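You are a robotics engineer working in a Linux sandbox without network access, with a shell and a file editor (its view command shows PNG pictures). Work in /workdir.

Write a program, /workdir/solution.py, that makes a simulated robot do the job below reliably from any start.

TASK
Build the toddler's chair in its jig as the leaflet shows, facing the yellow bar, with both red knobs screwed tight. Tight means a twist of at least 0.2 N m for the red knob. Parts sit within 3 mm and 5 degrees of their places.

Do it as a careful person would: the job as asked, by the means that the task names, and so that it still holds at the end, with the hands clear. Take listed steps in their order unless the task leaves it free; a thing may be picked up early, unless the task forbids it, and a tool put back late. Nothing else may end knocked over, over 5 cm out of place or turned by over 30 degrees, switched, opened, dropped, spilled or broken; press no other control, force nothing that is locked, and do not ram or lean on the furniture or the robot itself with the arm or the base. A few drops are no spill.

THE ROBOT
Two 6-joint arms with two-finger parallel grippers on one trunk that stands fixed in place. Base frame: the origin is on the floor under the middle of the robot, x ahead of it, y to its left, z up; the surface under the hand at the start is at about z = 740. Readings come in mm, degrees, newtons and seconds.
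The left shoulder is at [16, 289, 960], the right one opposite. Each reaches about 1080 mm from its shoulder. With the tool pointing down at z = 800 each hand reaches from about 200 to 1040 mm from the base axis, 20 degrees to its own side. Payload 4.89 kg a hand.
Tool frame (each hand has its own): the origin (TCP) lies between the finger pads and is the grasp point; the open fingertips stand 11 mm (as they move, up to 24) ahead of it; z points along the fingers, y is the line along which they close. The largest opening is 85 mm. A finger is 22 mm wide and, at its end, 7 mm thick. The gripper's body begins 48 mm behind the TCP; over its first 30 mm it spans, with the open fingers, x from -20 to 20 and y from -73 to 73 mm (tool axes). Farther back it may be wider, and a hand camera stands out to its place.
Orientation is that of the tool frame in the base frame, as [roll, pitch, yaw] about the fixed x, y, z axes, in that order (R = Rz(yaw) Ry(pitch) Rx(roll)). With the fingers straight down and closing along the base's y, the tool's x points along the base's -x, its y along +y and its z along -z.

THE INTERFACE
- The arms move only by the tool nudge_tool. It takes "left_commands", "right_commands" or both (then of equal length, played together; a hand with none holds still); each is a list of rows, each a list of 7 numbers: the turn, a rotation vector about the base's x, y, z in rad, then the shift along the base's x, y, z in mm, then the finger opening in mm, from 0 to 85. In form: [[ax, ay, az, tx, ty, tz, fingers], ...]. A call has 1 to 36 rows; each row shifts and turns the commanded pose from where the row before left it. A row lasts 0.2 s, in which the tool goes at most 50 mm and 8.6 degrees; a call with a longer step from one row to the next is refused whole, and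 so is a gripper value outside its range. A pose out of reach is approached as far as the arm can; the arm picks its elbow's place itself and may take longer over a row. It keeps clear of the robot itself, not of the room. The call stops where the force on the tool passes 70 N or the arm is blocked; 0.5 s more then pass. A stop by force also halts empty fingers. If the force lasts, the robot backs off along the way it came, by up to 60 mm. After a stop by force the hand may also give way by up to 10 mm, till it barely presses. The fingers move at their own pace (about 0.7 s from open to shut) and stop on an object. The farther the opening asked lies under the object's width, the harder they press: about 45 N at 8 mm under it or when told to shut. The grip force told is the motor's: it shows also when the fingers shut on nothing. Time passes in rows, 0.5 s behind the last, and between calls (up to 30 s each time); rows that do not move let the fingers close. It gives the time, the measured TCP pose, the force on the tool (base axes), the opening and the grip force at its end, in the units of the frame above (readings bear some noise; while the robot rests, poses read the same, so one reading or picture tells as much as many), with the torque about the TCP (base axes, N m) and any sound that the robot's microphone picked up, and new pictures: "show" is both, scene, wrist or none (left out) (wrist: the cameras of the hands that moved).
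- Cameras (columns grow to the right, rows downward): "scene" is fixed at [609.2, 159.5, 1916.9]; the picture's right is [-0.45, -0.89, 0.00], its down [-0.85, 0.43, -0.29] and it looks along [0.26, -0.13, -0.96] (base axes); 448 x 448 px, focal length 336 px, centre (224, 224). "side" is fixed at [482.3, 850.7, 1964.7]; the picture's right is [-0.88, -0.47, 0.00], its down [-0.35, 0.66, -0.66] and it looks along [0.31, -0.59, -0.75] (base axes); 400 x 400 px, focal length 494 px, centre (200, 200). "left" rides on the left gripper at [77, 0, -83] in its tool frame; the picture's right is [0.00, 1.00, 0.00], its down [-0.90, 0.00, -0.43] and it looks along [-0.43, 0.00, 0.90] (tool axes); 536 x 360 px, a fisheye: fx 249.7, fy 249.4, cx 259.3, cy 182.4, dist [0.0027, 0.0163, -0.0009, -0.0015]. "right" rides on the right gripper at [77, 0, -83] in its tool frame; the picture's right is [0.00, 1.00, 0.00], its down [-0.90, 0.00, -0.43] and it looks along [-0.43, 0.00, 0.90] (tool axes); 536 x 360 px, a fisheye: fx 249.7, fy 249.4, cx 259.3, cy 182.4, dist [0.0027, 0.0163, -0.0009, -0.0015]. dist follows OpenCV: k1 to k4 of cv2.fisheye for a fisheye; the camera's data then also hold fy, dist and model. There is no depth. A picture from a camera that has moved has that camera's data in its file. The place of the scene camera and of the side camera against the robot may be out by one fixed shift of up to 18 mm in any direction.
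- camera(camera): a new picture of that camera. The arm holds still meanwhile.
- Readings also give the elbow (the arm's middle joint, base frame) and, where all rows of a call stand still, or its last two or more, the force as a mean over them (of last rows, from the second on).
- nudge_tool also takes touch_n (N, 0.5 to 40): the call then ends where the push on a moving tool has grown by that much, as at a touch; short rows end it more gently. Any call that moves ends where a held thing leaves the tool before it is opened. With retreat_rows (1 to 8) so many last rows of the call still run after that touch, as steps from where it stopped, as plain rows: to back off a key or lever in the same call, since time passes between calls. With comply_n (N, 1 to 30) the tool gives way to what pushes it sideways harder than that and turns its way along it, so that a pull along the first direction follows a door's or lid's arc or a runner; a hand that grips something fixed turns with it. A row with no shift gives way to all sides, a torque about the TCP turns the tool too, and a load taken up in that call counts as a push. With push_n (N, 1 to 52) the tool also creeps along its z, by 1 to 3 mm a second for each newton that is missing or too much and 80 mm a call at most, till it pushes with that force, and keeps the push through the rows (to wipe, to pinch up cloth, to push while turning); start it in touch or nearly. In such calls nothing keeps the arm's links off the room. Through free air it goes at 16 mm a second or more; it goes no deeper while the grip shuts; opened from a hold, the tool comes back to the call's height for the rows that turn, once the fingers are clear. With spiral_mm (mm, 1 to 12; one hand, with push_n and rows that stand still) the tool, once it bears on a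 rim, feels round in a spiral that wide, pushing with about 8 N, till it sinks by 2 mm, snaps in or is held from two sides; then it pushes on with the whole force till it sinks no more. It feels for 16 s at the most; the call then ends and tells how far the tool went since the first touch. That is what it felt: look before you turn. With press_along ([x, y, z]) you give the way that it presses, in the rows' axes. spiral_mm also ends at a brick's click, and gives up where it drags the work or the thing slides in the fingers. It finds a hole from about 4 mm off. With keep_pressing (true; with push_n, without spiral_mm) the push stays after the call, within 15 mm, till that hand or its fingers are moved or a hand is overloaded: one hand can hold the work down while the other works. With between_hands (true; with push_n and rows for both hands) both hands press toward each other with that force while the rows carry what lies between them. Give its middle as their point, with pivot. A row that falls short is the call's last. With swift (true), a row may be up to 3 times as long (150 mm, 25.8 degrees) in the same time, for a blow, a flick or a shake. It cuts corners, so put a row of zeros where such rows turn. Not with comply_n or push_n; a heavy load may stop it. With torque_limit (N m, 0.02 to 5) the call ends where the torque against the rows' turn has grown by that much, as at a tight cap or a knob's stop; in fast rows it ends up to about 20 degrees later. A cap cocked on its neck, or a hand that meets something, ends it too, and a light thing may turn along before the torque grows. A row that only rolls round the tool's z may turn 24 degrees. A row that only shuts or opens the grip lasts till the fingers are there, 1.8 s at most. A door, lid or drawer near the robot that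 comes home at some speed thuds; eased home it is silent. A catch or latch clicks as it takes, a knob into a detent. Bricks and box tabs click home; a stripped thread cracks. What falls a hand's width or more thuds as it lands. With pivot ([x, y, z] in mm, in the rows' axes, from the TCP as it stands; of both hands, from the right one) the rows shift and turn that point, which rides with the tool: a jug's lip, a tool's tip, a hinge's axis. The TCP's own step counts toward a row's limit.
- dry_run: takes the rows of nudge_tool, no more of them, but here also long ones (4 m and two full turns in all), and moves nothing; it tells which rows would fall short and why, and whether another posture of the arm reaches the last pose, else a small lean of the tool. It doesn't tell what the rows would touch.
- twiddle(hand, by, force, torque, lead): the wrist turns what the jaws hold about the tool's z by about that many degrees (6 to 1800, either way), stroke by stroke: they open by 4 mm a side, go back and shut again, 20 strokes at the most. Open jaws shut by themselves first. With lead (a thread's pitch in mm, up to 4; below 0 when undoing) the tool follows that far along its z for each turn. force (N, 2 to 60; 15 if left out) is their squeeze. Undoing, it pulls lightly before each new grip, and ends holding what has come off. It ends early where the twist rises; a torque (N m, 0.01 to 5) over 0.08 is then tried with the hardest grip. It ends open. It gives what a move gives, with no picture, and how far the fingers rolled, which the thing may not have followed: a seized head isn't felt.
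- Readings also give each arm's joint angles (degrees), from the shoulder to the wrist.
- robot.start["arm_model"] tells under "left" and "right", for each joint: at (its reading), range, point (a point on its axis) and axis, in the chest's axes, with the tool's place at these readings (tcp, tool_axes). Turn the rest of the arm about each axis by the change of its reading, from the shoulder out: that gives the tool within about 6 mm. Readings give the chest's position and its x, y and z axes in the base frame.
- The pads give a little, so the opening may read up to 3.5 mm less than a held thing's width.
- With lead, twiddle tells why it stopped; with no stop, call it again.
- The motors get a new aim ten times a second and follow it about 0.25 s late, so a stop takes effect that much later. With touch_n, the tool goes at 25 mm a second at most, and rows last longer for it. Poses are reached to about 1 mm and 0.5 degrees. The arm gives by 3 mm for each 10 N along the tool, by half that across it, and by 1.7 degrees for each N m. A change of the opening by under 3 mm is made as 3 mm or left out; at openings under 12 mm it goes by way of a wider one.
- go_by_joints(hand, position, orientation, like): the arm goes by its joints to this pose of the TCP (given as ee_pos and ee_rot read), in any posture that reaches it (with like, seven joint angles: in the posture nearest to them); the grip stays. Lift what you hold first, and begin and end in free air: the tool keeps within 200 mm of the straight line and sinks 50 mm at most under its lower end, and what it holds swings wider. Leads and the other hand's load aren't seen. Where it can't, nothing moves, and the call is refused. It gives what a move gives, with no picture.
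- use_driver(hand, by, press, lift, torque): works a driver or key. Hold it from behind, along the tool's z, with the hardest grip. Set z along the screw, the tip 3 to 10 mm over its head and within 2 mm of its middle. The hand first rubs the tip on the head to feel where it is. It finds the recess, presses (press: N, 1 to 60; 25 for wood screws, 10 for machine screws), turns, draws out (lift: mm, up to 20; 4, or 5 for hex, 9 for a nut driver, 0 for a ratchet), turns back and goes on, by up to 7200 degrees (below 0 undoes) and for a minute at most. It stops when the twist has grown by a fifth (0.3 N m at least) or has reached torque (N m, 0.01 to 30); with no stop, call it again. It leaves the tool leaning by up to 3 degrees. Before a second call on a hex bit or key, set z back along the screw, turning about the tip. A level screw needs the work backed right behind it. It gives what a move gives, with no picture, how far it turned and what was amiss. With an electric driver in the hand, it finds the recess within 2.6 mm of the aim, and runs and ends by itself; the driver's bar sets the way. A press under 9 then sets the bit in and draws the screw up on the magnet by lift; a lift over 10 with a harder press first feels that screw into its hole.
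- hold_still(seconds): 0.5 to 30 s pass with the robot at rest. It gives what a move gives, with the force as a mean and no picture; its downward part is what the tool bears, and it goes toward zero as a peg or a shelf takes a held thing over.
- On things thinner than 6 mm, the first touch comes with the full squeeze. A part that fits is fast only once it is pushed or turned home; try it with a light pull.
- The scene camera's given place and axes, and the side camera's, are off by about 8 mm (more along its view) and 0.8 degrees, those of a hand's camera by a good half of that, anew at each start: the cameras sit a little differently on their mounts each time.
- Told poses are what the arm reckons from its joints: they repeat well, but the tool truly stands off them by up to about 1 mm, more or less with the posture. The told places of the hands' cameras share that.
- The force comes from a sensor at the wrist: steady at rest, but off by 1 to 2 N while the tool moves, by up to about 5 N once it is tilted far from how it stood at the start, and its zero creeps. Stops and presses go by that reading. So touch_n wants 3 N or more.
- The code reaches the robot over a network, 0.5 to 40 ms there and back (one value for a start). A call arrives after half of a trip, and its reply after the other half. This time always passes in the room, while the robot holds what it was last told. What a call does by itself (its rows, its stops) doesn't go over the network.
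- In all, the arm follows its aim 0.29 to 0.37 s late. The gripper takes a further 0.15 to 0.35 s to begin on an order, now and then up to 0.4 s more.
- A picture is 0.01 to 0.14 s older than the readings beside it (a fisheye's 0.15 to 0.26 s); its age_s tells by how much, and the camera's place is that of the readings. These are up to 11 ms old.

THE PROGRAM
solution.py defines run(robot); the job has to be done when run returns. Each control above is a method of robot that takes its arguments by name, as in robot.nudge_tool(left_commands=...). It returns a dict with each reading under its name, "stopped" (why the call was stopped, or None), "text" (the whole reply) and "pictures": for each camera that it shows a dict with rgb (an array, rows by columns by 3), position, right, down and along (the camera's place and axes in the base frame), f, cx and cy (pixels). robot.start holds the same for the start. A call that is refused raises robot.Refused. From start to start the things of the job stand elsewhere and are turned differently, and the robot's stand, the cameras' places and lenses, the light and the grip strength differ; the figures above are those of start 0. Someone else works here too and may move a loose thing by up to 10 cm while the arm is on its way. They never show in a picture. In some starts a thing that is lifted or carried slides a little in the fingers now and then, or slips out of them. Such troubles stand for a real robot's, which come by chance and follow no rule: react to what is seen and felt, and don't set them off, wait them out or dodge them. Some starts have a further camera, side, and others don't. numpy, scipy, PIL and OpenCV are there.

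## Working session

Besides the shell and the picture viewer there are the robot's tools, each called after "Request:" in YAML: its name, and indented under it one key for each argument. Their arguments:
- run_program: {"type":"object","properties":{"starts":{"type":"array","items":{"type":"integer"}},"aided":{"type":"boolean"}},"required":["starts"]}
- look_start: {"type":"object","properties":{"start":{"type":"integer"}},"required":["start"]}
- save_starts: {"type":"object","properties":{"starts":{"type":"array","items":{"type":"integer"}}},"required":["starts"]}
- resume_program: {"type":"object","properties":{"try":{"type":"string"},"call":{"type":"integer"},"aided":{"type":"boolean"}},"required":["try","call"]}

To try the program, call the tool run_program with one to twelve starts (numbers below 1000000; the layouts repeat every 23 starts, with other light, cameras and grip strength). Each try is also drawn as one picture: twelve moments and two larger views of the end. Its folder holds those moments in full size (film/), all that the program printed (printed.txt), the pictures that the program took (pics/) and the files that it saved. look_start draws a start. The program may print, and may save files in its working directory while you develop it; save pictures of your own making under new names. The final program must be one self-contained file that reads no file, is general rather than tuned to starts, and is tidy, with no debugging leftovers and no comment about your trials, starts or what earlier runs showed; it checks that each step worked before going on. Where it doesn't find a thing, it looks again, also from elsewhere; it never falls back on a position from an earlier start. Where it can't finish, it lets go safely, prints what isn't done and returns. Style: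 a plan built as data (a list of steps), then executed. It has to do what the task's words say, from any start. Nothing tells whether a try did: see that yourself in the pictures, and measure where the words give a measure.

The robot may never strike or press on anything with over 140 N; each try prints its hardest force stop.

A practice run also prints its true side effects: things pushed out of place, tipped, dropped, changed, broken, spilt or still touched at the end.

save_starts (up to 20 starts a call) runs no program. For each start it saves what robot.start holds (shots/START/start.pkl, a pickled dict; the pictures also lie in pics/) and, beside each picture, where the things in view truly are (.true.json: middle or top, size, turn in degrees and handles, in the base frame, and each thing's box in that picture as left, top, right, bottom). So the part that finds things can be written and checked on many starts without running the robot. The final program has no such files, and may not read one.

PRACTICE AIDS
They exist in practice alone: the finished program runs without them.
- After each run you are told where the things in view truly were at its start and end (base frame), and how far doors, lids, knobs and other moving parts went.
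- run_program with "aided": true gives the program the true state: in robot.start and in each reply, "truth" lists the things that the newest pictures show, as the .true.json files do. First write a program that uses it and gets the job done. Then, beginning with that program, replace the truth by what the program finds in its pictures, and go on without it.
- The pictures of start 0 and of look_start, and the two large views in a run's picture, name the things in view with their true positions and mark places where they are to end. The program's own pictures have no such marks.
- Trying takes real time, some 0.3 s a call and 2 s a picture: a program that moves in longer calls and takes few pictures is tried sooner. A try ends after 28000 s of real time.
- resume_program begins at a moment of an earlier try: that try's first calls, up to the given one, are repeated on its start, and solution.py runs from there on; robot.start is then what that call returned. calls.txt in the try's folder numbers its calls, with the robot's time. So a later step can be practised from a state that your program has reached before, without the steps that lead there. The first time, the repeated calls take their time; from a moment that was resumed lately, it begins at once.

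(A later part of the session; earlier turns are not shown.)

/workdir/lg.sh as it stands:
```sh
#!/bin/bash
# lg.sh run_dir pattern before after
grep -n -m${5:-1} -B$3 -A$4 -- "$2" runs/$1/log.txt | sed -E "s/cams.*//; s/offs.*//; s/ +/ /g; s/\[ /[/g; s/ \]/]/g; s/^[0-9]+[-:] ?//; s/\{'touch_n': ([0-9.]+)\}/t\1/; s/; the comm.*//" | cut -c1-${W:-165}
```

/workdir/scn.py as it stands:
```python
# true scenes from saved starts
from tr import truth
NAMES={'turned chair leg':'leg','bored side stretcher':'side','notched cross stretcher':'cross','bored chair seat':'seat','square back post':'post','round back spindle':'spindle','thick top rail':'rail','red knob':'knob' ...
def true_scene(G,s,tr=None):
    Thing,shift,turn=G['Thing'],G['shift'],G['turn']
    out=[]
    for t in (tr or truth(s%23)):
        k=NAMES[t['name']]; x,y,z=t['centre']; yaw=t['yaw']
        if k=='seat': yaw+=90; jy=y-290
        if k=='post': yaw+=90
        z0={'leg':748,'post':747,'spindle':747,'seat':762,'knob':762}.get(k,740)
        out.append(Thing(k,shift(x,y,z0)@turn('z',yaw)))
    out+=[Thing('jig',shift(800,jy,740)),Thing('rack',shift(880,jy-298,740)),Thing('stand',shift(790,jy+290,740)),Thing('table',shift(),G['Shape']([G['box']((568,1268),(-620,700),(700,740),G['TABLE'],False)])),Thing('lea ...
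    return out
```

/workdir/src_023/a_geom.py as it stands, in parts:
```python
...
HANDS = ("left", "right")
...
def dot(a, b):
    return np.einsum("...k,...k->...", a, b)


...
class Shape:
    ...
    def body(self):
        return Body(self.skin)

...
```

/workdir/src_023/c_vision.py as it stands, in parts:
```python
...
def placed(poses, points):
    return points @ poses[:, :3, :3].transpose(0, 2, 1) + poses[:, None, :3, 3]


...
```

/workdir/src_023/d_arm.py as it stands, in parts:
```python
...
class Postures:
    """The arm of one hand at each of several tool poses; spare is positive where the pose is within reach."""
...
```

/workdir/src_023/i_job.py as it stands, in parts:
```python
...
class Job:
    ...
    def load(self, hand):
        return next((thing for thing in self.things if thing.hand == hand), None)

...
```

```bash
cd /workdir && cat > t/d2.py <<'E'
from lib import *
good,bad=pickle.load(open('v/body.pkl','rb'))
def segd(a0,a1,b0,b1,n=14):
    t=np.linspace(0,1,n)[:,None,None]; A=a0+t*(a1-a0); d=b1-b0
    u=np.clip(dot(A-b0,d)/(dot(d,d)+1e-9),0,1)[...,None]
    return np.linalg.norm(A-b0-u*d,axis=2).min(0)
def F(L):
    R=[]
    for h in HANDS:
        P=np.array([p for hh,p in L if hh==h]); A=Postures(h,P); s=np.array([1,1 if h=='left' else -1,1])
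        el,fe=A.links[2][:2]; bend,wr=A.links[3][1],A.links[4][1]; u0,u1=A.links[0][:2]
        t=lambda q:placed(P,np.array([q],float))[:,0]
        R.append(np.c_[segd(t((0,0,-150)),t((0,0,-140)),el,fe),segd(t((0,0,-100)),t((0,0,0)),el,fe),segd(t((80,0,-100)),t((80,0,-90)),el,fe),
             segd(t((0,0,-242)),t((0,0,0)),u0,u1),segd(bend,wr,u0,u1),dot(fe-P[:,:3,3],P[:,:3,2]),A.spare,wr*s,bend*s,P[:,:3,3]*s])
    return np.vstack(R)
G,B=F(good),F(bad); print(len(G),len(B))
np.set_printoptions(precision=0)
print('base-fa grip-fa cam-fa tool-ua wr-ua fe_z spare wrist bend tcp')
print(np.percentile(G,(0,0.05,0.2,1,5),axis=0))
print(B[np.argsort(B[:,0])])
E
./py t/d2.py
```

```text
53288 56
base-fa grip-fa cam-fa tool-ua wr-ua fe_z spare wrist bend tcp
[[  92.   95.   16.  197.  230. -369.    0.  183. -344.  737.  151. -260.  641.  385. -276.  790.]
 [ 111.  116.   49.  245.  253. -367.    6.  244. -282.  785.  203. -217.  713.  393. -254.  798.]
 [ 118.  121.   61.  261.  260. -364.   12.  281. -233.  838.  233. -172.  777.  403. -221.  810.]
 [ 127.  131.   81.  292.  279. -354.   28.  332. -141.  936.  276.  -91.  892.  426. -148.  839.]
 [ 143.  154.  119.  345.  311. -329.   59.  404.    5. 1056.  330.   45. 1028.  472.  -10.  899.]]
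[[ 101.  108.  135.  305.  305. -126.   48.  415.  -49.  841.  414.  -48.  741.  642.   35.  840.]
 [ 105.  113.   79.  308.  308. -127.   51.  525.  179.  972.  519.  180.  872.  691.  355.  964.]
 [ 106.  114.   94.  253.  253. -127.   37.  428.  338.  946.  377.  330.  861.  504.  558.  882.]
 [ 109.  110.   62.  346.  346. -116.    7.  645.  233. 1088.  628.  235.  990.  745.  453. 1074.]
 [ 110.  115.   78.  325.  325. -122.   35.  634.  212. 1100.  647.  210. 1001.  768.  412. 1115.]
 [ 113.  112.   89.  460.  392. -117.   12.  481.   10. 1212.  430.   41. 1292.  538.  239. 1160.]
 [ 114.  113.  101.  484.  392. -117.   13.  772.  153. 1278.  679.  170. 1311.  785.  380. 1195.]
 [ 114.  114.   96.  410.  387. -118.   17.  394.  -38. 1237.  351.   -2. 1155.  597.   84. 1186.]
 [ 115.  114.   96.  483.  392. -118.   19.  658.  190.  830.  625.  195.  925.  606.  424.  799.]
 [ 115.  114.   95.  474.  392. -119.   20.  723.  292.  909.  625.  291.  931.  700.  515.  816.]
 [ 115.  115.  100.  463.  392. -119.   22.  615.  165. 1216.  552.  178. 1293.  590.  397. 1154.]
 [ 117.  117.  111.  477.  392. -121.   29.  683.  353. 1112.  617.  346. 1187.  583.  562. 1043.]
 [ 118.  119.  166.  374.  371. -122.   34.  562.  334. 1202.  524.  330. 1109.  641.  559. 1161.]
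 [ 118.  119.   99.  462.  392. -123.   37.  667.  219. 1224.  578.  229. 1181.  738.  428. 1125.]
 [ 119.  120.  120.  458.  382. -123.   37.  569.  169.  978.  517.  181. 1063.  525.  400.  919.]
 [ 119.  120.  105.  375.  275. -123.   31.  454.  335. 1090.  355.  322. 1094.  422.  547.  978.]
 [ 119.  120.  113.  455.  384. -124.   40.  570.   67. 1073.  479.  104. 1051.  674.  255.  962.]
 [ 119.  121.  152.  449.  392. -124.   40.  624.  200. 1180.  571.  208. 1264.  561.  426. 1118.]
 [ 120.  121.  108.  479.  385. -124.   41.  443.   32. 1270.  359.   82. 1250.  573.  202. 1157.]
 [ 120.  121.  118.  491.  392. -124.   42.  787.  366. 1224.  691.  356. 1251.  732.  574. 1113.]
 [ 120.  121.  117.  419.  347. -124.   43.  468.  155. 1039.  400.  176. 1109.  453.  382.  956.]
 [ 120.  121.  129.  481.  390. -124.   43.  557.  225. 1269.  464.  236. 1305.  541.  440. 1161.]
 [ 120.  122.  135.  481.  392. -125.   43.  644.  249. 1227.  561.  254. 1283.  592.  465. 1130.]
 [ 120.  122.  153.  401.  390. -125.   44.  663.  335. 1161.  605.  331. 1080.  740.  554. 1093.]
 [ 120.  122.  110.  459.  392. -125.   45.  738.  237. 1061.  641.  244. 1035.  784.  445.  947.]
 [ 121.  119.   82.  394.  392. -127.   34.  834.  224.  953.  821.  225. 1052.  729.  442.  937.]
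 [ 121.  122.  160.  359.  311. -125.   46.  212.   -1. 1107.  168.   57. 1039.  429.   62. 1019.]
 [ 121.  123.  122.  426.  392. -126.   47.  409. -172. 1046.  394. -154. 1144.  487.   56. 1019.]
 [ 121.  123.  119.  467.  389. -126.   48.  511.  -29. 1107.  427.   25. 1091.  640.  138.  987.]
 [ 121.  123.  118.  490.  392. -126.   49.  526. -143. 1064.  452.  -82. 1093.  632.   41.  948.]
 [ 121.  123.  160.  489.  390. -126.   49.  618.  328. 1245.  522.  320. 1274.  567.  533. 1129.]
 [ 122.  124.  138.  485.  392. -127.   51.  641.   29. 1162.  564.   62. 1216.  660.  247. 1058.]
 [ 122.  125.  145.  469.  370. -127.   52.  594.  234.  953.  515.  242. 1013.  538.  448.  853.]
 [ 122.  125.  145.  476.  379. -127.   53.  603.  231. 1144.  504.  241. 1152.  614.  438. 1019.]
 [ 122.  125.  122.  488.  392. -128.   53.  435. -161. 1268.  366.  -90. 1257.  594.  -28. 1143.]
 [ 123.  125.  143.  447.  392. -128.   54.  394.  -98. 1258.  338.  -43. 1195.  595.   -7. 1159.]
 [ 123.  125.  129.  365.  267. -128.   20.  439.  335. 1117.  342.  322. 1097.  437.  543.  994.]
 [ 123.  125.  163.  468.  371. -128.   54.  539.  166. 1181.  442.  189. 1175.  595.  365. 1055.]
 [ 123.  125.  122.  448.  348. -128.   54.  400.   66. 1166.  314.  116. 1166.  505.  244. 1040.]
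 [ 123.  125.  168.  382.  288. -128.   49.  388.  122. 1036.  297.  164. 1029.  482.  306.  910.]
 [ 123.  125.  165.  444.  359. -128.   54.  578.  350. 1169.  484.  338. 1138.  592.  559. 1048.]
 [ 123.  125.  117.  433.  392. -128.   55.  693.  111.  976.  606.  134.  933.  799.  295.  861.]
 [ 123.  125.  140.  489.  392. -128.   55.  241. -141. 1291.  190.  -55. 1287.  421.  -39. 1164.]
 [ 123.  126.  157.  492.  392. -128.   55.  718.  -95.  961.  638.  -51. 1002.  772.  110.  845.]
 [ 123.  126.  161.  486.  392. -128.   56.  718.  270. 1267.  619.  272. 1253.  741.  474. 1140.]
 [ 123.  126.  165.  475.  392. -129.   57.  397. -145. 1192.  331.  -73. 1171.  567.  -27. 1066.]
 [ 123.  126.  152.  452.  392. -129.   57.  513.  -48. 1242.  446.   -2. 1183.  691.   79. 1138.]
 [ 123.  125.  150.  411.  392. -129.   57.  444.  -92. 1147.  422.  -73. 1243.  485.  143. 1110.]
 [ 124.  127.  152.  481.  381. -129.   58.  471.   -3. 1046.  399.   43. 1097.  526.  205.  934.]
 [ 124.  127.  173.  449.  392. -129.   59.  452. -241.  984.  392. -171.  946.  639. -146.  863.]
 [ 124.  127.  144.  472.  392. -130.   60.  594. -119. 1007.  513.  -62.  998.  721.   40.  877.]
 [ 124.  127.  172.  430.  354. -130.   60.  478.   59.  974.  389.  104.  966.  580.  235.  843.]
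 [ 124.  127.  131.  472.  388. -130.   60.  326. -144. 1129.  265.  -65. 1119.  495.  -31.  998.]
 [ 125.  128.  135.  485.  389. -130.   62.  474.  -43. 1125.  394.   15. 1140.  576.  132.  993.]
 [ 129.  127.  151.  367.  392. -139.   88.  546.  -46. 1174.  526.  -33. 1271.  518.  191. 1136.]
 [ 136.  113.  136.  243.  392. -180.    9.  688.  -42. 1171.  666.  -30. 1267.  552.  151. 1116.]]
```

```bash
cd /workdir && cat >> t/d2.py <<'E'
print('good with fe_z>-131',(G[:,5]>-131).sum(),(G[:,5]>-125).sum(), 'good with grip-fa<125 and fe_z<-140',((G[:,1]<125)&(G[:,5]<-140)).sum())
print(G[(G[:,1]<118)&(G[:,5]<-140)][::4])
E
./py t/d2.py | tail -22; for s in 101 102 103 108 110; do echo == $s; grep -B2 "fell short" runs/023_start$s/log.txt | grep "#" | head -4 | cut -c1-150; done
```

```text
 [ 123.  125.  129.  365.  267. -128.   20.  439.  335. 1117.  342.  322. 1097.  437.  543.  994.]
 [ 123.  125.  163.  468.  371. -128.   54.  539.  166. 1181.  442.  189. 1175.  595.  365. 1055.]
 [ 123.  125.  122.  448.  348. -128.   54.  400.   66. 1166.  314.  116. 1166.  505.  244. 1040.]
 [ 123.  125.  168.  382.  288. -128.   49.  388.  122. 1036.  297.  164. 1029.  482.  306.  910.]
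 [ 123.  125.  165.  444.  359. -128.   54.  578.  350. 1169.  484.  338. 1138.  592.  559. 1048.]
 [ 123.  125.  117.  433.  392. -128.   55.  693.  111.  976.  606.  134.  933.  799.  295.  861.]
 [ 123.  125.  140.  489.  392. -128.   55.  241. -141. 1291.  190.  -55. 1287.  421.  -39. 1164.]
 [ 123.  126.  157.  492.  392. -128.   55.  718.  -95.  961.  638.  -51. 1002.  772.  110.  845.]
 [ 123.  126.  161.  486.  392. -128.   56.  718.  270. 1267.  619.  272. 1253.  741.  474. 1140.]
 [ 123.  126.  165.  475.  392. -129.   57.  397. -145. 1192.  331.  -73. 1171.  567.  -27. 1066.]
 [ 123.  126.  152.  452.  392. -129.   57.  513.  -48. 1242.  446.   -2. 1183.  691.   79. 1138.]
 [ 123.  125.  150.  411.  392. -129.   57.  444.  -92. 1147.  422.  -73. 1243.  485.  143. 1110.]
 [ 124.  127.  152.  481.  381. -129.   58.  471.   -3. 1046.  399.   43. 1097.  526.  205.  934.]
 [ 124.  127.  173.  449.  392. -129.   59.  452. -241.  984.  392. -171.  946.  639. -146.  863.]
 [ 124.  127.  144.  472.  392. -130.   60.  594. -119. 1007.  513.  -62.  998.  721.   40.  877.]
 [ 124.  127.  172.  430.  354. -130.   60.  478.   59.  974.  389.  104.  966.  580.  235.  843.]
 [ 124.  127.  131.  472.  388. -130.   60.  326. -144. 1129.  265.  -65. 1119.  495.  -31.  998.]
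 [ 125.  128.  135.  485.  389. -130.   62.  474.  -43. 1125.  394.   15. 1140.  576.  132.  993.]
 [ 129.  127.  151.  367.  392. -139.   88.  546.  -46. 1174.  526.  -33. 1271.  518.  191. 1136.]
 [ 136.  113.  136.  243.  392. -180.    9.  688.  -42. 1171.  666.  -30. 1267.  552.  151. 1116.]]
good with fe_z>-131 357 115 good with grip-fa<125 and fe_z<-140 5
[[ 104.  117.  190.  295.  295. -142.   33.  483.   33.  793.  502.   23.  695.  708.  115.  828.]]
== 101
    #111 289s r 19  [649.8 -35.7 999.9] rpy[-156.8   40.3 -134.7] dev [-0.2 -0.7 -0.1] [ 0.19 -0.01 -0.01] F [1.9, 2.8, 1.8] T [-0.27, 0.41, -0.21] g 
    #112 292s r 19  [747.  -34.5 931.5] rpy[-166.2   57.8  154.9] dev [-35.2   0.5  24.5] [-3.79  6.47 23.03] F [2.0, 6.5, 2.7] T [-0.24, 0.41, -0.7] 
== 102
    #469 1300s r 1  [ 559.8 -480.2 1120.3] rpy[179.8  10.  179.7] dev [0. 0. 0.] [0. 0. 0.] F [-0.1, -1.7, 0.0] T [0.26, -0.01, 0.04] g 85.3  
    #470 1302s l 1  [634.7 -84.3 797.1] rpy[179.4 -60.1   0.5] dev [-0.1 -0.1  0. ] [0. 0. 0.] F [-0.9, 1.8, -1.2] T [-0.15, -0.21, -0.24] g 52.5  
    #471 1305s l 21  [557.1 -49.4 845. ] rpy[177.9 -64.8  30.9] dev [ 181.2  -82.6 -110.7] [ -1.74  10.41 -67.73] F [0.0, 1.7, -0.6] T [-0.1, -0.04, -
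    #473 1308s l 32  [557.2 -47.1 846. ] rpy[178.  -64.7  30.9] dev [  -2.8 -527.1 -274. ] [  94.1    23.44 -122.78] F [-0.3, 2.2, -0.3] T [-0.15, -0.
== 103
    #732 1675s r 20  [ 683.1  -51.1 1149.7] rpy[-174.7   65.7  155.9] dev [ 3.1  0.3 -0.3] [-1.91  0.76  0.95] F [0.0, -2.1, 0.9] T [0.26, 0.07, 0.23]
    #733 1676s r 21  [ 683.1  -51.  1149.6] rpy[-174.6   65.7  155.9] dev [-133.1    0.4   32.6] [-67.94  56.34  38.95] F [0.0, -1.9, 1.0] T [0.26, 0.
== 108
    #217 571s r 5  [720.7 -21.3 914.7] rpy[179.9  39.9 119.8] dev [0.6 0.2 0.1] [ 0.12 -0.02 -0.12] F [1.3, 0.8, 0.7] T [0.01, 0.23, -0.16] g 21.6  
    #218 576s l 5  [ 489.9  480.3 1120.1] rpy[-179.8    9.9  179.9] dev [ 0.1  0.  -0.3] [-0.  0. -0.] F [-0.3, -0.2, -0.7] T [0.04, -0.07, 0.02] g 85
    #219 583s l 33  [470.1 -38.1 814.6] rpy[170.5 -58.4  35.3] dev [ 1.1 29.  17.2] [-5.05 -0.84  7.13] F [-0.3, -0.8, -1.0] T [0.13, -0.13, 0.09] g 8
    #621 1615s r 1  [ 892.9   76.  1027.8] rpy[168.7  47.3 165.8] dev [-0.   0.1 -0.1] [ 0.04  0.09 -0.16] F [1.4, -0.9, 0.4] T [0.08, 0.21, 0.11] g 1
== 110
    #64 177s l 30  [562.4  20.3 795.7] rpy[176.5 -59.   45.5] dev [-0.2  9.9  7.3] [-1.98 -0.47  2.48] F [-0.7, 1.6, -1.1] T [-0.06, -0.14, -0.21] g 8
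```

```bash
cd /workdir && ./lg.sh 023_start100 "fingers met" 14 14; echo; ./lg.sh 023_start103 "fingers met" 14 30
```

```text
#75 222s r 15 [733.9 -169.3 909.3] rpy[-179.9 25.1 -40.] dev [0.4 -0.1 -0.7] [0.13 0.02 -0.04] F [-1.0, 0.4, -0.4] T [-0.05, -0.13, -0.05] g 85.2 
#76 223s r 4 [733.5 -169.6 870.1] rpy[-179.9 25.2 -40.1] dev [0. -0.4 0.1] [0.2 0.09 -0.14] F [-1.4, 1.1, 0.4] T [-0.17, -0.2, -0.01] g 85.2 
look0077 ('right',)
#78 230s r 29 [560.8 -480.4 1120.1] rpy[179.5 9.7 -179.6] dev [0.8 -0.4 0.1] [0.49 0.3 0.49] F [-0.3, -0.6, -0.5] T [0.11, -0.06, 0.02] g 85.2 
find rail 4 0.91 [716.7 -154.2 756.5] rpy[-0. 0.1 114.1]
INSPECTED rail True [716.7 -154.2 756.5] rpy[-0. 0.1 114.1] true [717.0, -153.0, 773.0] tilt 0 err [-0. -1. 1.] lean 0
STEP lay out the bars call 78 real 430 cpu 73 
take side right rough score 1.5 [688.3 -139.9 741.1] rpy[1.3 0.4 137.2] way [0.13 -0.32 0.94] goal [609. -172. 740.] rpy[0. 0. 90.]
#79 238s r 1 [560.8 -480.4 1120.1] rpy[179.5 9.7 -179.6] dev [0. 0. 0.] [0. 0. 0.] F [-0.3, -0.8, -0.5] T [0.14, -0.05, 0.02] g 54.4 
#80 244s r 26 [742.2 -220.5 901.9] rpy[-174.7 19.3 -53.] dev [-1. 0.2 -0.2] [0.11 -0.12 0.] F [-1.7, 0.1, 0.3] T [-0.03, -0.26, -0.09] g 54.4 
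look0081 ('right',)
sight side 0.84 [0.8 -0.2 0.] true [689.0, -139.0, 748.0] tilt 0 err [0. -1. 1.] lean 1
#82 249s r 20 t7 [734.4 -196.6 825.1] rpy[-174.7 19.3 -53.5] dev [0.6 -1. -1.8] [0.11 -0.12 -0.37] F [-1.5, 0.0, 0.3] T [0.01, -0.23, -0.08] g 54.4 
#83 251s r 4 [740.5 -210.2 861.7] rpy[-174.7 19.3 -53.5] dev [1.1 -0.9 -1.] [-0. 0. -0.] F [-0.7, 0.0, -0.8] T [0.04, -0.09, -0.07] g 54.4 
MISHAP the fingers met something on their way
STEP clear the hands call 83 real 457 cpu 80 
#85 259s r 26 [559.9 -479.8 1119.4] rpy[179.8 9.8 179.7] dev [-0.1 0.2 -0.6] [0.2 0.2 -0.27] F [0.2, -0.7, -0.5] T [0.11, 0.03, 0.01] g 54.4 
#86 261s r 1 [559.9 -479.9 1119.4] rpy[179.8 9.8 179.7] dev [0. -0.1 0.] [0. 0. 0.] F [0.3, -0.7, -0.4] T [0.11, 0.02, 0.02] g 85.2 
STEP look over the table call 86 real 461 cpu 80 
#87 263s l 7 [668.8 379.1 1141.2] rpy[-179.9 5. 179.9] dev [0.5 -0.7 0.5] [-0.1 0. -0.11] F [0.1, 0.5, -0.7] T [-0.08, 0.01, 0.0] g 85.2 
look0088 ('left',)
#89 266s l 15 [857. 390.4 1086.3] rpy[-179.6 24.7 115.4] dev [0.6 0.4 -0.1] [0.12 0.46 0.23] F [-1.0, 0.1, 0.8] T [0.02, -0.15, 0.06] g 85.2 
look0090 ('left',)
#91 270s l 12 [832.2 105.3 1073.2] rpy[179.8 10.2 139.9] dev [-1. -0.2 -0.5] [0.02 -0.28 -0.06] F [0.2, 1.2, -0.4] T [-0.18, 0.02, -0.03] g 85.2 
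look0092 ('left',)
#93 272s l 8 [696.3 47.3 1047.8] rpy[180. 24.8 164.9] dev [0.3 1.1 0.3] [0.05 0.19 -0.1] F [-0.2, 0.6, 1.4] T [-0.07, 0.01, -0.03] g 85.2 
look0094 ('left',)
#95 275s l 12 [761. 36.1 1071.3] rpy[179.9 20.2 -145.2] dev [0.7 -0.8 0.2] [0.19 -0.11 -0.17] F [0.1, 0.3, 0.0] T [-0.06, 0.02, -0.01] g 85.2 
look0096 ('left',)

is_at True 0.78/206 [0.2 0.3 -0.2] rpy[0.2 -0.1 -0.2]
insert True
#273 655s r 1 [897.1 46.3 994.2] rpy[179.5 50. -165.5] dev [0.1 -0.5 -0.4] [0.1 -0. 0.04] F [-0.3, -0.9, -0.3] T [0.13, -0.11, 0.05] g 31.7 
#274 657s r 6 [853.1 34.8 1032.7] rpy[179.5 50.1 -165.5] dev [0.5 -0. -0.4] [0.12 -0.1 0.04] F [0.5, -0.9, -0.7] T [0.16, -0.09, 0.07] g 31.7 
look0276 ('left', 'right')
is_at True 0.95/347 [0.2 0.1 -0.2] rpy[0. -0.2 -0.]
STEP fit a spindle call 276 real 827 cpu 113 
take spindle right plain score 6.8 [915.5 -367.9 747.] rpy[0. 0. 0.1] way [-0.38 -0.66 0.64] goal [900.2 -0.2 881.] rpy[-0. 0. 15.]
#277 665s l 27 [559.4 479.9 1120.] rpy[-180. 9.8 -179.9] dev [-0.6 -0.1 0.] [-0. 0.2 0.1] F [-0.6, -0.1, -0.3] T [0.02, -0.1, -0.02] g 85.1 
#278 670s r 19 [859.4 -464.6 953.3] rpy[-179.8 50. -119.6] dev [-0.3 0.3 0.5] [-0.06 -0.11 0.13] F [-0.6, 1.1, -0.8] T [-0.02, -0.09, -0.16] g 31.7 
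look0279 ('right',)
sight spindle 0.95 [0.3 0.5 0.] true [916.0, -367.0, 837.0] tilt 0 err [-0. -0. -0.] lean 0
#280 675s r 21 t7 [891.6 -412.8 900.3] rpy[-179.9 49.9 -120.1] dev [1. -1.5 -1.1] [-0.12 -0.01 -0.29] F [-1.1, 0.6, -0.3] T [-0.02, -0.14, -0.17] g 31.7 
#281 676s r 4 [876.4 -440.6 925.4] rpy[-179.9 49.9 -120.1] dev [0.1 -1.2 -0.6] [-0. -0. -0.] F [-0.9, 1.3, -0.8] T [-0.02, -0.13, -0.2] g 31.7 
MISHAP the fingers met something on their way
STEP clear the hands call 281 real 845 cpu 115 
#283 683s r 16 [560.3 -480.1 1119.3] rpy[179.9 9.8 180.] dev [0.3 -0.1 -0.7] [0.1 0.2 0.02] F [0.6, -0.4, -0.1] T [0.08, 0.08, 0.02] g 31.7 
#284 684s r 1 [560.4 -480.1 1119.2] rpy[179.9 9.8 180.] dev [0.1 0. -0.1] [0. 0. 0.] F [0.2, -0.2, -0.2] T [0.05, 0.02, 0.01] g 85.1 
STEP look over the table call 284 real 848 cpu 115 
#285 686s l 7 [686.7 445.5 1107.6] rpy[-179.8 5.1 -179.8] dev [0.9 0.5 0.4] [-0.2 -0.1 0.18] F [-0.9, 0.3, -0.9] T [-0.04, -0.13, -0.02] g 85.1 
look0286 ('left',)
#287 690s l 15 [916. 361.2 1070.6] rpy[179.7 24.9 115.] dev [-0.4 0. -0.6] [0.21 -0.2 0.13] F [-0.6, 0.1, -0.1] T [-0.01, -0.1, -0.04] g 85.1 
look0288 ('left',)
#289 692s l 10 [877.7 141. 1087.2] rpy[-179.8 9.9 140.1] dev [-0.2 0.1 -0.3] [-0.09 0.2 0.07] F [-0.3, 0.3, 0.0] T [-0.03, -0.06, -0.02] g 85.1 
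look0290 ('left',)
#291 695s l 10 [652.3 65.1 1067.5] rpy[179.7 25. 164.4] dev [0.4 -0.3 0.6] [0.26 -0.07 -0.47] F [-0.4, -0.2, 0.1] T [0.03, -0.08, -0.02] g 85.1 
look0292 ('left',)
#293 698s l 12 [753.4 49.2 1065.1] rpy[-179.7 20.1 -144.7] dev [0.3 0.4 -0.1] [-0.17 -0.24 0.2] F [-0.8, -0.4, 0.0] T [0.05, -0.13, -0.01] g 85.1 
look0294 ('left',)
#295 702s l 18 [560.2 480.6 1120.] rpy[-180. 9.9 -179.8] dev [0.2 0.6 0.] [-0. 0.1 0.2] F [-0.2, -0.3, -0.4] T [0.04, -0.06, 0.02] g 85.1 
#296 704s r 7 [681.9 -436.8 1120.4] rpy[-179.9 5.1 179.9] dev [0.2 -0.2 0.2] [-0.1 -0.1 -0.11] F [-0.2, 0.2, 0.5] T [-0.03, 0.0, 0.01] g 85.1 
look0297 ('right',)
#298 708s r 15 [864.2 -403.4 1087.5] rpy[-179.9 24.9 -115.1] dev [-0. 0.4 -0.] [-0.13 -0.04 -0.14] F [-0.9, 0.6, -0.5] T [-0.05, -0.14, -0.07] g 85.1 
look0299 ('right',)
#300 711s r 11 [840.3 -151.6 1109.2] rpy[-180. 10. -140.2] dev [0.7 -0.1 0.2] [0. 0. -0.2] F [0.1, 0.3, 0.3] T [-0.05, 0.01, 0.0] g 85.1 
look0301 ('right',)
#302 713s r 9 [716.7 -17.4 1067.5] rpy[179.9 25.2 -164.7] dev [-0.6 0.1 0.4] [0.14 -0.17 0.34] F [0.1, -0.8, -0.3] T [0.14, -0.04, 0.04] g 85.1 
look0303 ('right',)
#304 716s r 12 [749.4 -54.5 1098.3] rpy[179.9 20. 144.8] dev [0. -0.6 -0.2] [0.08 -0.05 -0.17] F [0.0, -0.7, -0.3] T [0.12, -0.03, 0.04] g 85.1 
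look0305 ('right',)
#306 721s r 18 [560.3 -479.7 1119.6] rpy[179.9 9.9 -179.9] dev [0.3 0.3 -0.4] [0.1 0.1 0.12] F [0.2, 0.2, 0.2] T [-0.02, 0.02, 0.0] g 85.1 
confirm leaflet True 0.86/1310 [1086.8 353.5 740.] rpy[0. 0. -3.7]
confirm post True 0.88/328 [916.8 -169. 747.] rpy[0. 0. -5.5]
confirm post True 0.88/365 [915.9 -234.8 747.] rpy[0. 0. -8.5]
confirm spindle True 0.92/509 [915.6 -306.1 747.] rpy[0. 0. 0.1]
```

```bash
cd /workdir && grep -nE "^STEP|^MISHAP|^DROP|take |INSPECTED|search" runs/023_start103/log.txt | sed -E 's/cams.*//; s/\.[0-9]*//g; s/ +/ /g' | cut -c1-150 | sed -n '28,100p'
```

```text
338: take spindle right plain score 6 [ 915 -429 747 ] rpy[0 0 0] way [-0 -0 0] goal [900 47 881 ] rpy[-0 0 -0]
371:STEP fit a spindle call 276 real 827 cpu 113 
372: take spindle right plain score 6 [ 915 -367 747 ] rpy[0 0 0] way [-0 -0 0] goal [900 -0 881 ] rpy[-0 0 15]
379:MISHAP the fingers met something on their way
380:STEP clear the hands call 281 real 845 cpu 115 
383:STEP look over the table call 284 real 848 cpu 115 
415:STEP lay out the bars call 306 real 875 cpu 117 
416:STEP fit a spindle call 306 real 875 cpu 117 
417: take spindle right plain score 6 [ 915 -368 747 ] rpy[0 0 0] way [-0 -0 0] goal [900 -0 881 ] rpy[-0 0 15]
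447:STEP fit a spindle call 330 real 933 cpu 124 
448: take spindle right plain score 6 [ 915 -306 747 ] rpy[0 0 0] way [-0 -0 0] goal [900 -48 881 ] rpy[-0 0 15]
478:STEP fit a post call 354 real 980 cpu 130 
479: take post right plain score 5 [ 915 -234 747 ] rpy[ 0 0 -8] way [-0 0 0] goal [900 95 881 ] rpy[ 0 0 -0]
513:STEP fit a post call 382 real 1038 cpu 136 
514: take post right plain score 6 [ 916 -169 747 ] rpy[ 0 0 -5] way [-0 -0 0] goal [900 -96 881 ] rpy[-0 0 -0]
545:STEP fit a rail call 407 real 1091 cpu 141 
546: take rail left plain score 1 [960 353 740 ] rpy[ 0 0 93] way [0 0 1] goal [ 900 -0 1046 ] rpy[ 0 0 90]
613:STEP fit a knob call 466 real 1392 cpu 176 
614: take knob right plain score 6 [ 783 -433 762 ] rpy[0 0 0] way [-0 -0 0 ] goal [ 900 95 1086 ] rpy[-0 0 -0]
649:STEP fit a knob call 495 real 1450 cpu 182 
650: take knob right plain score 6 [ 873 -445 762 ] rpy[0 0 0] way [-0 -0 0 ] goal [ 900 -96 1086 ] rpy[-0 0 -0]
657:MISHAP the fingers met something on their way
658:STEP clear the hands call 500 real 1459 cpu 183 
661:STEP look over the table call 503 real 1462 cpu 183 
687:STEP lay out the bars call 525 real 1490 cpu 185 
688:STEP fit a knob call 525 real 1490 cpu 185 
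689: take knob right plain score 5 [ 872 -445 762 ] rpy[0 0 0] way [-0 -0 0 ] goal [ 900 -96 1086 ] rpy[-0 0 -0]
701:DROP knob from [ 893 -194 1052] rpy[-0 -0 0 ] jig [799 -0]
703:MISHAP the part slipped out of the fingers
704:STEP clear the hands call 537 real 1508 cpu 186 
707:STEP look over the table call 540 real 1512 cpu 186 
734: search knob [1003 -342 752] rpy[61 69 -3] true [1007, -351, 753] tilt 86 err [ 1 -3 2] lean 80
743: INSPECTED knob True [1019 -354 752] rpy[ 90 0 -101] true [1007, -351, 753] tilt 86 err [-0 -1 -1] lean 90
744:STEP lay out the bars call 569 real 1592 cpu 204 
745:STEP fit a knob call 569 real 1592 cpu 204 
746: take knob right plain score 2 [1019 -354 752] rpy[ 90 0 -101] way [-0 0 0] goal [ 900 -96 1086 ] rpy[ 0 0 165]
775:MISHAP the knob is not home
776:STEP clear the hands call 593 real 1630 cpu 208 
780:STEP look over the table call 597 real 1636 cpu 208 
808: search knob [ 900 -95 1080] rpy[ -5 1 164] true [900, -95, 1092] tilt 0 err [-0 -1 1] lean 5
819: INSPECTED knob True [ 900 -95 1079] rpy[0 0 5] true [900, -95, 1092] tilt 0 err [ 0 -0 0] lean 0
821:STEP lay out the bars call 627 real 1683 cpu 218 
822:STEP fit a knob call 627 real 1683 cpu 218 
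823: take knob right plain score 5 [ 900 -95 1079] rpy[0 0 5] way [-0 -0 0 ] goal [ 900 -96 1086 ] rpy[-0 0 -0]
851:MISHAP the knob is not home
852:STEP clear the hands call 649 real 1718 cpu 222 
856:STEP look over the table call 653 real 1724 cpu 222 
883:STEP lay out the bars call 675 real 1749 cpu 223 
884:STEP fit a knob call 675 real 1749 cpu 223 
885: take knob right plain score 5 [ 899 -97 1080] rpy[ 0 -0 0 ] way [-0 -0 0] goal [ 900 -96 1086 ] rpy[ 0 0 -15]
916:MISHAP the knob is not home
917:STEP clear the hands call 700 real 1788 cpu 228 
921:STEP look over the table call 704 real 1794 cpu 228 
949: search knob [ 904 -97 1079] rpy[ -0 -13 -14] true [900, -95, 1092] tilt 0 err [ 1 -2 -0] lean 13
958:MISHAP the arm fell short
959:STEP clear the hands call 733 real 1838 cpu 236 
961:STEP look over the table call 735 real 1840 cpu 236 
988:STEP lay out the bars call 757 real 1864 cpu 237 
989:STEP fit a knob call 757 real 1864 cpu 237 
990: take knob left plain score 5 [ 901 -96 1079] rpy[ -0 -13 -14] way [0 0 1] goal [ 900 -96 1086 ] rpy[ 0 0 -15]
1016:MISHAP the knob is not home
```

```bash
cd /workdir && grep -nE "^STEP|^MISHAP|^DROP|take |INSPECTED|search|route" runs/023_start100/log.txt | sed -E 's/cams.*//; s/\.[0-9]*//g; s/ +/ /g' | cut -c1-170 | head -50
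```

```text
1:STEP clear the hands call 0 real 0 cpu 0 
4:STEP look over the table call 3 real 3 cpu 0 
43: search side [ 683 -322 740 ] rpy[ 0 0 84] true [685, -321, 748] tilt 0 err [-1 -1 0] lean 0
45: search side [ 688 -139 740 ] rpy[ 0 0 137] true [689, -139, 748] tilt 0 err [-1 -1 0] lean 0
47: search cross [1000 429 740 ] rpy[ 0 0 70] true [1001, 429, 748] tilt 0 err [-1 0 0] lean 0
49: search rail [1060 65 740 ] rpy[ 0 0 146] true [1061, 66, 757] tilt 0 err [-1 -0 0] lean 0
51: search knob [ 843 -383 762 ] rpy[ 0 0 -0] true [844, -382, 774] tilt 0 err [-1 -1 0] lean 0
53: search knob [ 796 -393 762 ] rpy[ 0 0 -0] true [798, -392, 774] tilt 0 err [-1 -1 0] lean 0
54:STEP lay out the bars call 25 real 178 cpu 28 
55: take rail left plain score 4 [1060 65 740 ] rpy[ 0 0 146] way [-0 0 0] goal [ 609 -277 740] rpy[ 0 0 90]
68:DROP rail from [ 680 -192 839] rpy[ 0 0 103] jig [799 49]
70:MISHAP the part slipped out of the fingers
71:STEP clear the hands call 38 real 250 cpu 37 
74:STEP look over the table call 41 real 254 cpu 37 
115: search side [ 687 -140 740 ] rpy[ 0 0 137] true [689, -139, 748] tilt 0 err [-1 -2 0] lean 0
118: search rail [ 715 -154 756] rpy[ 0 -0 114] true [717, -153, 773] tilt 0 err [-1 -1 0] lean 0
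127: INSPECTED side True [ 688 -139 741] rpy[ 1 0 137] true [689, -139, 748] tilt 0 err [-1 -1 1] lean 1
137: INSPECTED rail True [ 716 -154 756] rpy[ -0 0 114] true [717, -153, 773] tilt 0 err [-0 -1 1] lean 0
138:STEP lay out the bars call 78 real 430 cpu 73 
139: take side right rough score 1 [ 688 -139 741] rpy[ 1 0 137] way [ 0 -0 0] goal [ 609 -172 740] rpy[ 0 0 90]
146:MISHAP the fingers met something on their way
147:STEP clear the hands call 83 real 457 cpu 80 
150:STEP look over the table call 86 real 461 cpu 80 
190:STEP lay out the bars call 108 real 487 cpu 83 
191: take side right rough score 1 [ 687 -140 741] rpy[ 1 0 137] way [ 0 -0 0] goal [ 609 -172 740] rpy[ 0 0 90]
204: route 6s None [ 725 -175 769] rpy[174 -19 126] [ 609 -224 797] rpy[180 -20 90]
205:MISHAP there is no free way
206:STEP clear the hands call 118 real 541 cpu 98 
208: route 7s None [ 725 -175 769] rpy[174 -19 126] [629 20 797] rpy[180 -20 90]
209:MISHAP there is no free way
210:STEP clear the hands call 119 real 573 cpu 106 
212: route 7s None [ 725 -175 769] rpy[174 -19 126] [629 20 797] rpy[180 -20 90]
213:MISHAP there is no free way
214:STEP clear the hands call 120 real 604 cpu 114 
216: route 7s None [ 725 -175 769] rpy[174 -19 126] [629 20 797] rpy[180 -20 90]
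217:MISHAP there is no free way
218:STEP clear the hands call 121 real 644 cpu 122 
220: route 7s None [ 725 -175 769] rpy[174 -19 126] [629 20 797] rpy[180 -20 90]
221:MISHAP there is no free way
222:STEP clear the hands call 122 real 669 cpu 130 
224: route 7s None [ 725 -175 769] rpy[174 -19 126] [629 20 797] rpy[180 -20 90]
225:MISHAP there is no free way
226:STEP clear the hands call 123 real 710 cpu 138 
228: route 7s None [ 725 -175 769] rpy[174 -19 126] [629 20 797] rpy[180 -20 90]
229:MISHAP there is no free way
231: route 7s None [ 725 -175 769] rpy[174 -19 126] [629 20 797] rpy[180 -20 90]
```

```bash
cd /workdir && sed -n '513,612p' runs/023_start103/log.txt | sed -E "s/cams.*//; s/ +/ /g; s/\[ /[/g; s/ \]/]/g; s/\{'touch_n': ([0-9.]+)\}/t\1/; s/ T \[[^]]*\]//" | cut -c1-170
```

```text
STEP fit a post call 382 real 1038 cpu 136 
 take post right plain score 6.4 [916.8 -169. 747.] rpy[0. 0. -5.5] way [-0.07 -0.76 0.64] goal [900.2 -96.2 881.] rpy[-0. 0. -0.]
 #383 887s l 24 [559.9 480.7 1119.4] rpy[-179.8 9.7 -180.] dev [-0.1 0.7 -0.6] [-0.2 0.3 -0.03] F [0.2, -0.7, -0.3] g 85.1 
 #384 888s r 5 [782.1 95.1 1067.8] rpy[179.5 49.8 -179.9] dev [-0.2 -0.2 0.3] [0. -0.1 -0.] F [0.4, -1.2, -0.6] g 35.5 
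 #385 893s r 18 [906.5 -280.2 985.9] rpy[-180. 49.8 -95.6] dev [0.5 0.1 -0.9] [-0.2 0.02 -0.06] F [-0.9, 2.3, -0.4] g 35.5 
 look0386 ('right',)
 sight post 0.78 [-0.1 0.7 -0.] true [916.0, -168.0, 852.0] tilt 0 err [1. -0. 0.] lean 0
 #387 898s r 20 t7 [912.3 -218.2 936.5] rpy[-180. 49.8 -95.6] dev [0.5 0.4 1.1] [-0.2 0.02 -0.02] F [-0.4, 1.2, -0.3] g 35.5 
 look0388 ('right',)
 sight post 0.85 [-0.1 0.3 0.] true [916.0, -168.0, 852.0] tilt 0 err [1. -0. 0.] lean 0
 #389 899s r 3 [913.5 -202.1 923.8] rpy[-179.9 49.8 -94.6] dev [0.3 1. 1.2] [-0.2 -0.05 -0.01] F [-0.5, 1.5, -0.1] g 35.5 
 #390 902s r 11 t7 [915. -172.7 896.8] rpy[-179.7 50.3 -94.4] dev [-1.2 -0.1 -0.1] [0.28 -0.22 0.04] F [-1.0, 1.5, -0.1] g 35.5 
 #391 903s r 1 [915.3 -172.8 896.8] rpy[-179.7 50.2 -94.4] dev [-0.9 -0.2 -0.1] [0.18 -0.21 0.04] F [-0.6, 1.1, -0.5] g 22.1 
 #392 905s r 7 [915.1 -172.8 946.9] rpy[-179.7 50.3 -94.4] dev [-1.1 -0.2 0.] [0.28 -0.22 0.04] F [-0.5, 1.6, -1.2] g 22.1 
 #393 908s r 12 [900.2 -162.2 1111.3] rpy[179.4 50. -90.2] dev [0. -0.1 0.] [0. 0.39 0.26] F [-0.7, 1.7, -1.3] g 22.1 
 #394 910s r 7 [900.7 -100.8 1060.2] rpy[180. 49.8 -90.2] dev [0.5 0. 0.3] [-0.2 0. -0.2] F [-0.9, 1.3, -0.8] g 22.1 
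 #395 916s l 21 [650. 480.1 1000.6] rpy[142.3 20.6 74.9] dev [0. -0.6 0.6] [-0.11 0.02 -0.02] F [-0.4, 0.2, -0.5] g 85.1 
 #396 921s l 23 [806.2 -95.9 927.7] rpy[179.9 -59.9 0.] dev [0.4 0.3 0.3] [-0.05 0.1 -0.09] F [-0.8, -0.8, 0.0] g 85.1 
 watching
 look0398 ('left', 'right')
 gauge post 0.90 vs home [0. -1.4 28.9] rpy[-0.6 -0. -0.5] hold [112.7 0.2 99.2] rpy[129.6 0.2 -89.8]
 #399 923s r 3 [901. -101. 1059.9] rpy[-179.7 50.2 -89.4] dev [0.1 0.1 -0.4] [-0.16 -0.22 0.07] F [-0.4, 1.5, -1.4] g 22.1 
 #400 925s r 3 [900.7 -100.8 1051.5] rpy[179.9 50.9 -89.8] dev [-0.2 0.3 0.2] [0.53 0.04 -0.02] F [-0.9, 1.8, -0.7] g 22.1 
 #401 930s r 22 t5 [901.2 -101.3 1030.9] rpy[179.9 50.4 -89.7] dev [0.3 -0.2 1.1] [0.03 0.04 0.08] F [-0.9, 1.9, 2.2] g 22.1 
 look0403 ('left', 'right')
 gauge post 0.83 vs home [0.8 -0.1 0.] rpy[-0.1 -0.2 -0.3] hold [112.6 -0.4 98.9] rpy[129.6 0.7 -89.7]
 is_at True 0.75/217 [0.8 -0.1 0.] rpy[-0.1 -0.2 -0.3]
 insert True
 #404 933s r 1 [901.3 -101.1 1029.7] rpy[179.9 50.4 -89.7] dev [0.4 -0. -0.1] [0.03 0.04 0.08] F [-0.7, 2.0, -0.3] g 35.5 
 #405 935s r 7 [901.4 -147.1 1067.4] rpy[179.9 50.4 -89.7] dev [0.2 0.2 -0.6] [0.03 0.04 0.08] F [-0.8, 2.1, -0.7] g 35.5 
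 look0407 ('left', 'right')
 is_at True 0.85/288 [0.9 -0.1 -0.3] rpy[-0.1 -0.1 -0.2]
STEP fit a rail call 407 real 1091 cpu 141 
 take rail left plain score 1.7 [960.7 353.5 740.] rpy[0. 0. 93.4] way [0. 0. 1.] goal [900.2 -0.2 1046.] rpy[0. 0. 90.]
 #408 940s r 21 [559.8 -480.2 1120.6] rpy[180. 10. 179.8] dev [-0.2 -0.2 0.6] [-0. -0. -0.2] F [0.5, -0.1, 0.0] g 35.5 
 #409 942s r 1 [559.9 -480.1 1120.6] rpy[180. 10. 179.8] dev [0.1 0.1 0.] [0. 0. 0.] F [0.7, 0.0, -0.4] g 85.1 
 #410 944s l 1 [806.5 -95.7 927.6] rpy[179.9 -59.9 0.1] dev [0.3 0.2 -0.1] [0. 0. 0.1] F [-0.7, -1.0, 0.3] g 40.0 
 #411 949s l 9 [764.4 -43.2 964.6] rpy[169.6 -52.1 41.9] dev [-0.4 -0.2 -0.3] [0.06 -0.33 -0.34] F [-0.3, -1.4, 0.5] g 40.0 
 #412 956s l 33 [586. 257.5 959.3] rpy[171.8 -37.8 -157.8] dev [0.3 0.7 -0.1] [0.14 -0.18 -0.06] F [1.6, 1.2, 0.1] g 40.0 
 #413 960s l 17 [957.5 418.3 845.1] rpy[-179.8 -54.9 -86.2] dev [0.7 0.1 -0.3] [0.11 -0.11 0.55] F [1.3, 1.5, -0.9] g 40.0 
 look0414 ('left',)
 sight rail 0.92 [-1.3 0.3 0.] true [961.0, 354.0, 757.0] tilt 0 err [-2. -0. 0.] lean 0
 #415 963s l 5 t7 [955.8 418.3 826.1] rpy[-179.8 -54.9 -86.7] dev [0.4 -0.2 0.7] [0.11 -0.11 -0.] F [1.4, 1.6, -0.7] g 40.0 
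 look0416 ('left',)
 sight rail 0.89 [0.6 0.8 0.] true [961.0, 354.0, 757.0] tilt 0 err [-1. 1. 0.] lean 0
 #417 965s l 3 [956.5 419.4 806.1] rpy[-179.8 -54.9 -86.7] dev [0.5 0.1 0.7] [0.11 -0.11 0.01] F [1.0, 2.0, -0.5] g 40.0 
 #418 968s l 11 t7 [955.9 419. 765.] rpy[179.8 -55.4 -86.4] dev [-0.1 -0.3 -0.4] [-0.41 0.09 -0.02] F [2.3, 1.7, -0.6] g 40.0 
 #419 969s l 1 [955.9 419.1 765.3] rpy[179.8 -55.3 -86.5] dev [-0.1 -0.2 -0.1] [-0.31 0.1 -0.12] F [1.5, 1.6, -0.3] g 24.3 
 #420 971s l 7 [956.3 419.2 815.2] rpy[179.8 -55.2 -86.4] dev [0.3 -0.1 -0.2] [-0.21 0.1 -0.02] F [1.3, 1.4, -2.3] g 24.3 
 #421 974s l 13 [786. 419.4 915.1] rpy[179.7 -55.2 -86.4] dev [-0.3 0.2 -0.1] [-0. 0.06 -0.08] F [1.3, 1.5, -1.9] g 24.3 
 #422 980s l 26 [830.9 64.7 1131.7] rpy[180. -55.1 -89.8] dev [0.7 0.2 0.3] [-0.1 -0. 0.2] F [1.3, 1.7, -2.2] g 24.3 
 #423 982s l 6 [899.6 64.3 1131.6] rpy[179.9 -55.1 -89.8] dev [-0.6 -0.2 0.2] [-0.1 0.06 0.12] F [1.3, 2.0, -1.8] g 24.3 
 #424 990s r 30 [796.6 -86.9 1167.] rpy[180. -60.1 40.1] dev [-0.3 -0. -0.5] [0.06 -0.08 0.1] F [-0.7, -0.3, -1.1] g 85.1 
 watching
 look0426 ('left', 'right')
 gauge rail 0.90 vs home [-1.3 0.4 60.6] rpy[-2.2 -0.1 -0.3] hold [16.8 -0.1 68.4] rpy[177.8 55.2 -180.]
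 #427 994s l 4 [900.5 66. 1130.5] rpy[176.7 -54.8 -87.5] dev [-0.1 0.4 -0.2] [0.3 -0.33 -0.19] F [1.2, 1.8, -1.7] g 24.3 
 look0429 ('left', 'right')
 gauge rail 0.97 vs home [0.6 -0.1 59.3] rpy[0.1 -0.3 -0.2] hold [17.1 -0.1 68.1] rpy[178.2 55.2 -180.]
 #430 999s l 3 [900.4 65.9 1130.7] rpy[176.3 -55.1 -87.2] dev [0.2 0.3 -0.1] [0.01 0.31 -0.21] F [1.9, 1.6, -1.8] g 24.3 
 #431 1000s l 3 [899.9 65. 1122.4] rpy[177.4 -55.3 -87.7] dev [-0.3 -0.6 0.6] [-0.17 -0.33 0.2] F [0.9, 1.7, -1.3] g 24.3 
 #433 1010s l 54 t5 [900.9 65.8 1080.8] rpy[177.2 -55.6 -87.5] dev [0.7 0.2 11.5] [-0.47 -0.23 0.23] F [1.7, 1.7, -1.9] g 24.3 stopped in row 10 (left hand): the force on
 #434 1018s l 36 [900. 65.3 1080.5] rpy[176.5 -55.1 -87.1] dev [-0.2 -0.3 1.2] [0.01 0.19 0.06] F [2.6, 2.1, -1.1] g 24.3 
 #435 1020s l 11 t6 [900.5 65.1 1080.] rpy[176.5 -55.2 -87.] dev [0.3 -0.5 10.7] [-0.09 0.19 0.16] F [2.3, 2.4, -0.3] g 24.3 stopped in row 6 (left hand): the force on th
 #436 1028s l 36 [900.1 65.9 1079.1] rpy[176.7 -55. -87.5] dev [-0.1 0.3 0.6] [0.12 0.08 -0.18] F [3.0, 1.7, -0.7] g 24.3 
 #437 1030s l 10 t8 [900.7 65.5 1076.5] rpy[176.8 -55.4 -87.5] dev [0.5 -0.1 7.2] [-0.28 0.01 -0.1] F [2.7, 2.1, -1.1] g 24.3 stopped in row 9 (left hand): the force on t
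 #438 1038s l 36 [899.7 65.9 1076.] rpy[176.6 -55. -87.1] dev [-0.5 0.3 1.] [0.11 0.14 0.14] F [3.2, 1.7, 1.8] g 24.3 
 insert False
 look0440 ('left', 'right')
 gauge rail 0.98 vs home [0.1 -0.2 5.] rpy[0.2 0.1 0.2] hold [17.1 -0.4 68.3] rpy[178.2 54.9 179.9]
 #441 1042s l 3 [899.7 65.4 1078.] rpy[177. -54.1 -87.7] dev [0.1 -0.4 -0.3] [0.81 0.05 -0.09] F [3.0, 1.0, -3.4] g 24.3 
 #442 1045s l 9 t5 [899.5 65.7 1075.6] rpy[176.9 -54.9 -87.3] dev [-0.1 -0.1 6.] [0.01 0.08 0.23] F [2.9, 1.7, -0.6] g 24.3 stopped in row 8 (left hand): the force on the
 #443 1052s l 36 [899. 66.4 1074.8] rpy[177. -54.9 -87.7] dev [-0.6 0.6 0.7] [0.01 0.02 -0.09] F [3.3, 1.3, -1.1] g 24.3 
 #444 1054s l 5 t6 [899.2 66.2 1074.1] rpy[177.2 -55.1 -87.7] dev [-0.4 0.4 4.5] [-0.19 -0.1 0.07] F [3.1, 1.8, -0.4] g 24.3 stopped in row 5 (left hand): the force on th
 look0446 ('left', 'right')
 gauge rail 0.98 vs home [0.2 0.4 3.9] rpy[-0.2 0. 0.2] hold [17.7 -0.4 67.8] rpy[178. 55.1 179.8]
 is_at False 0.55/160 [0.2 0.4 3.9] rpy[-0.2 0. 0.2]
 insert False
 look0448 ('left', 'right')
 gauge rail 0.97 vs home [0.2 0.1 3.3] rpy[-0.1 0. 0.2] hold [17.6 -0.7 68.1] rpy[178.1 55.1 179.8]
 #449 1062s l 3 [899.8 65.7 1075.5] rpy[177.1 -54.5 -87.9] dev [0.3 -0.3 -0.3] [0.56 -0.03 -0.11] F [2.5, 1.1, -2.9] g 24.3 
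 #450 1064s l 9 [898.6 65.8 1131.3] rpy[176.2 -55.2 -87.6] dev [-0.9 -0.2 0.5] [-0.16 0.46 -0.55] F [1.4, 1.9, -1.7] g 24.3 
 #451 1067s r 6 [809.8 -158.4 1219.4] rpy[-179.7 -60. 59.8] dev [0.5 -0.6 0.4] [0.08 0.13 0.06] F [-0.9, 1.4, -0.9] g 85.1 thud
 watching
 look0453 ('left', 'right')
 gauge rail 0.95 vs home [-0.3 2.3 60.8] rpy[0.6 0.3 -0.6] hold [17.6 -0.8 68.2] rpy[178.4 55. 179.9]
 #454 1072s l 3 [900. 65.5 1131.1] rpy[177.2 -55.3 -87.7] dev [0. -0.2 0.3] [-0.34 0.05 0.08] F [1.7, 1.9, -1.4] g 24.3 
 look0456 ('left', 'right')
 gauge rail 0.92 vs home [-0.3 -0.2 61.1] rpy[-0.1 0.2 0.1] hold [17.9 -1. 67.7] rpy[178.2 55.1 180.]
 #457 1076s l 3 [900.1 65.7 1130.2] rpy[177.5 -54.7 -88.1] dev [0.2 0. -0.1] [0.36 -0.29 -0.1] F [1.6, 2.1, -1.6] g 24.3 
 #458 1078s l 3 [900.1 65.6 1121.4] rpy[177. -55.1 -87.1] dev [0.2 -0.1 0.1] [-0.05 -0.02 0.49] F [2.0, 1.5, -1.5] g 24.3 
 #460 1089s l 53 t5 [900.5 66.1 1073.] rpy[177. -55.2 -87.7] dev [0.6 0.4 4.2] [-0.15 -0.03 -0.11] F [1.9, 2.0, -0.9] g 24.0 stopped in row 15 (left hand): the force on t
 look0462 ('left', 'right')
 gauge rail 0.94 vs home [0.3 -0.7 2.] rpy[0.4 0.4 -0.1] hold [17.3 -0.8 68.4] rpy[178.6 54.8 179.9]
 is_at True 0.49/134 [0.3 -0.7 2.] rpy[0.4 0.4 -0.1]
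 insert True
 #463 1094s l 1 [899.9 66.2 1073.9] rpy[177. -55.3 -87.7] dev [-0.6 0.1 0.9] [-0.1 -0. -0.] F [1.0, 1.6, -0.1] g 40.0 
 #464 1096s l 7 [901. 114.9 1108.4] rpy[177.1 -55.3 -87.7] dev [-0.7 -0.5 1.2] [-0.1 -0.06 0.08] F [1.7, 1.4, -0.4] g 40.0 
 look0466 ('left', 'right')
 is_at True 0.92/256 [0. 0. -0.1] rpy[-0.5 -0.1 0.]
```

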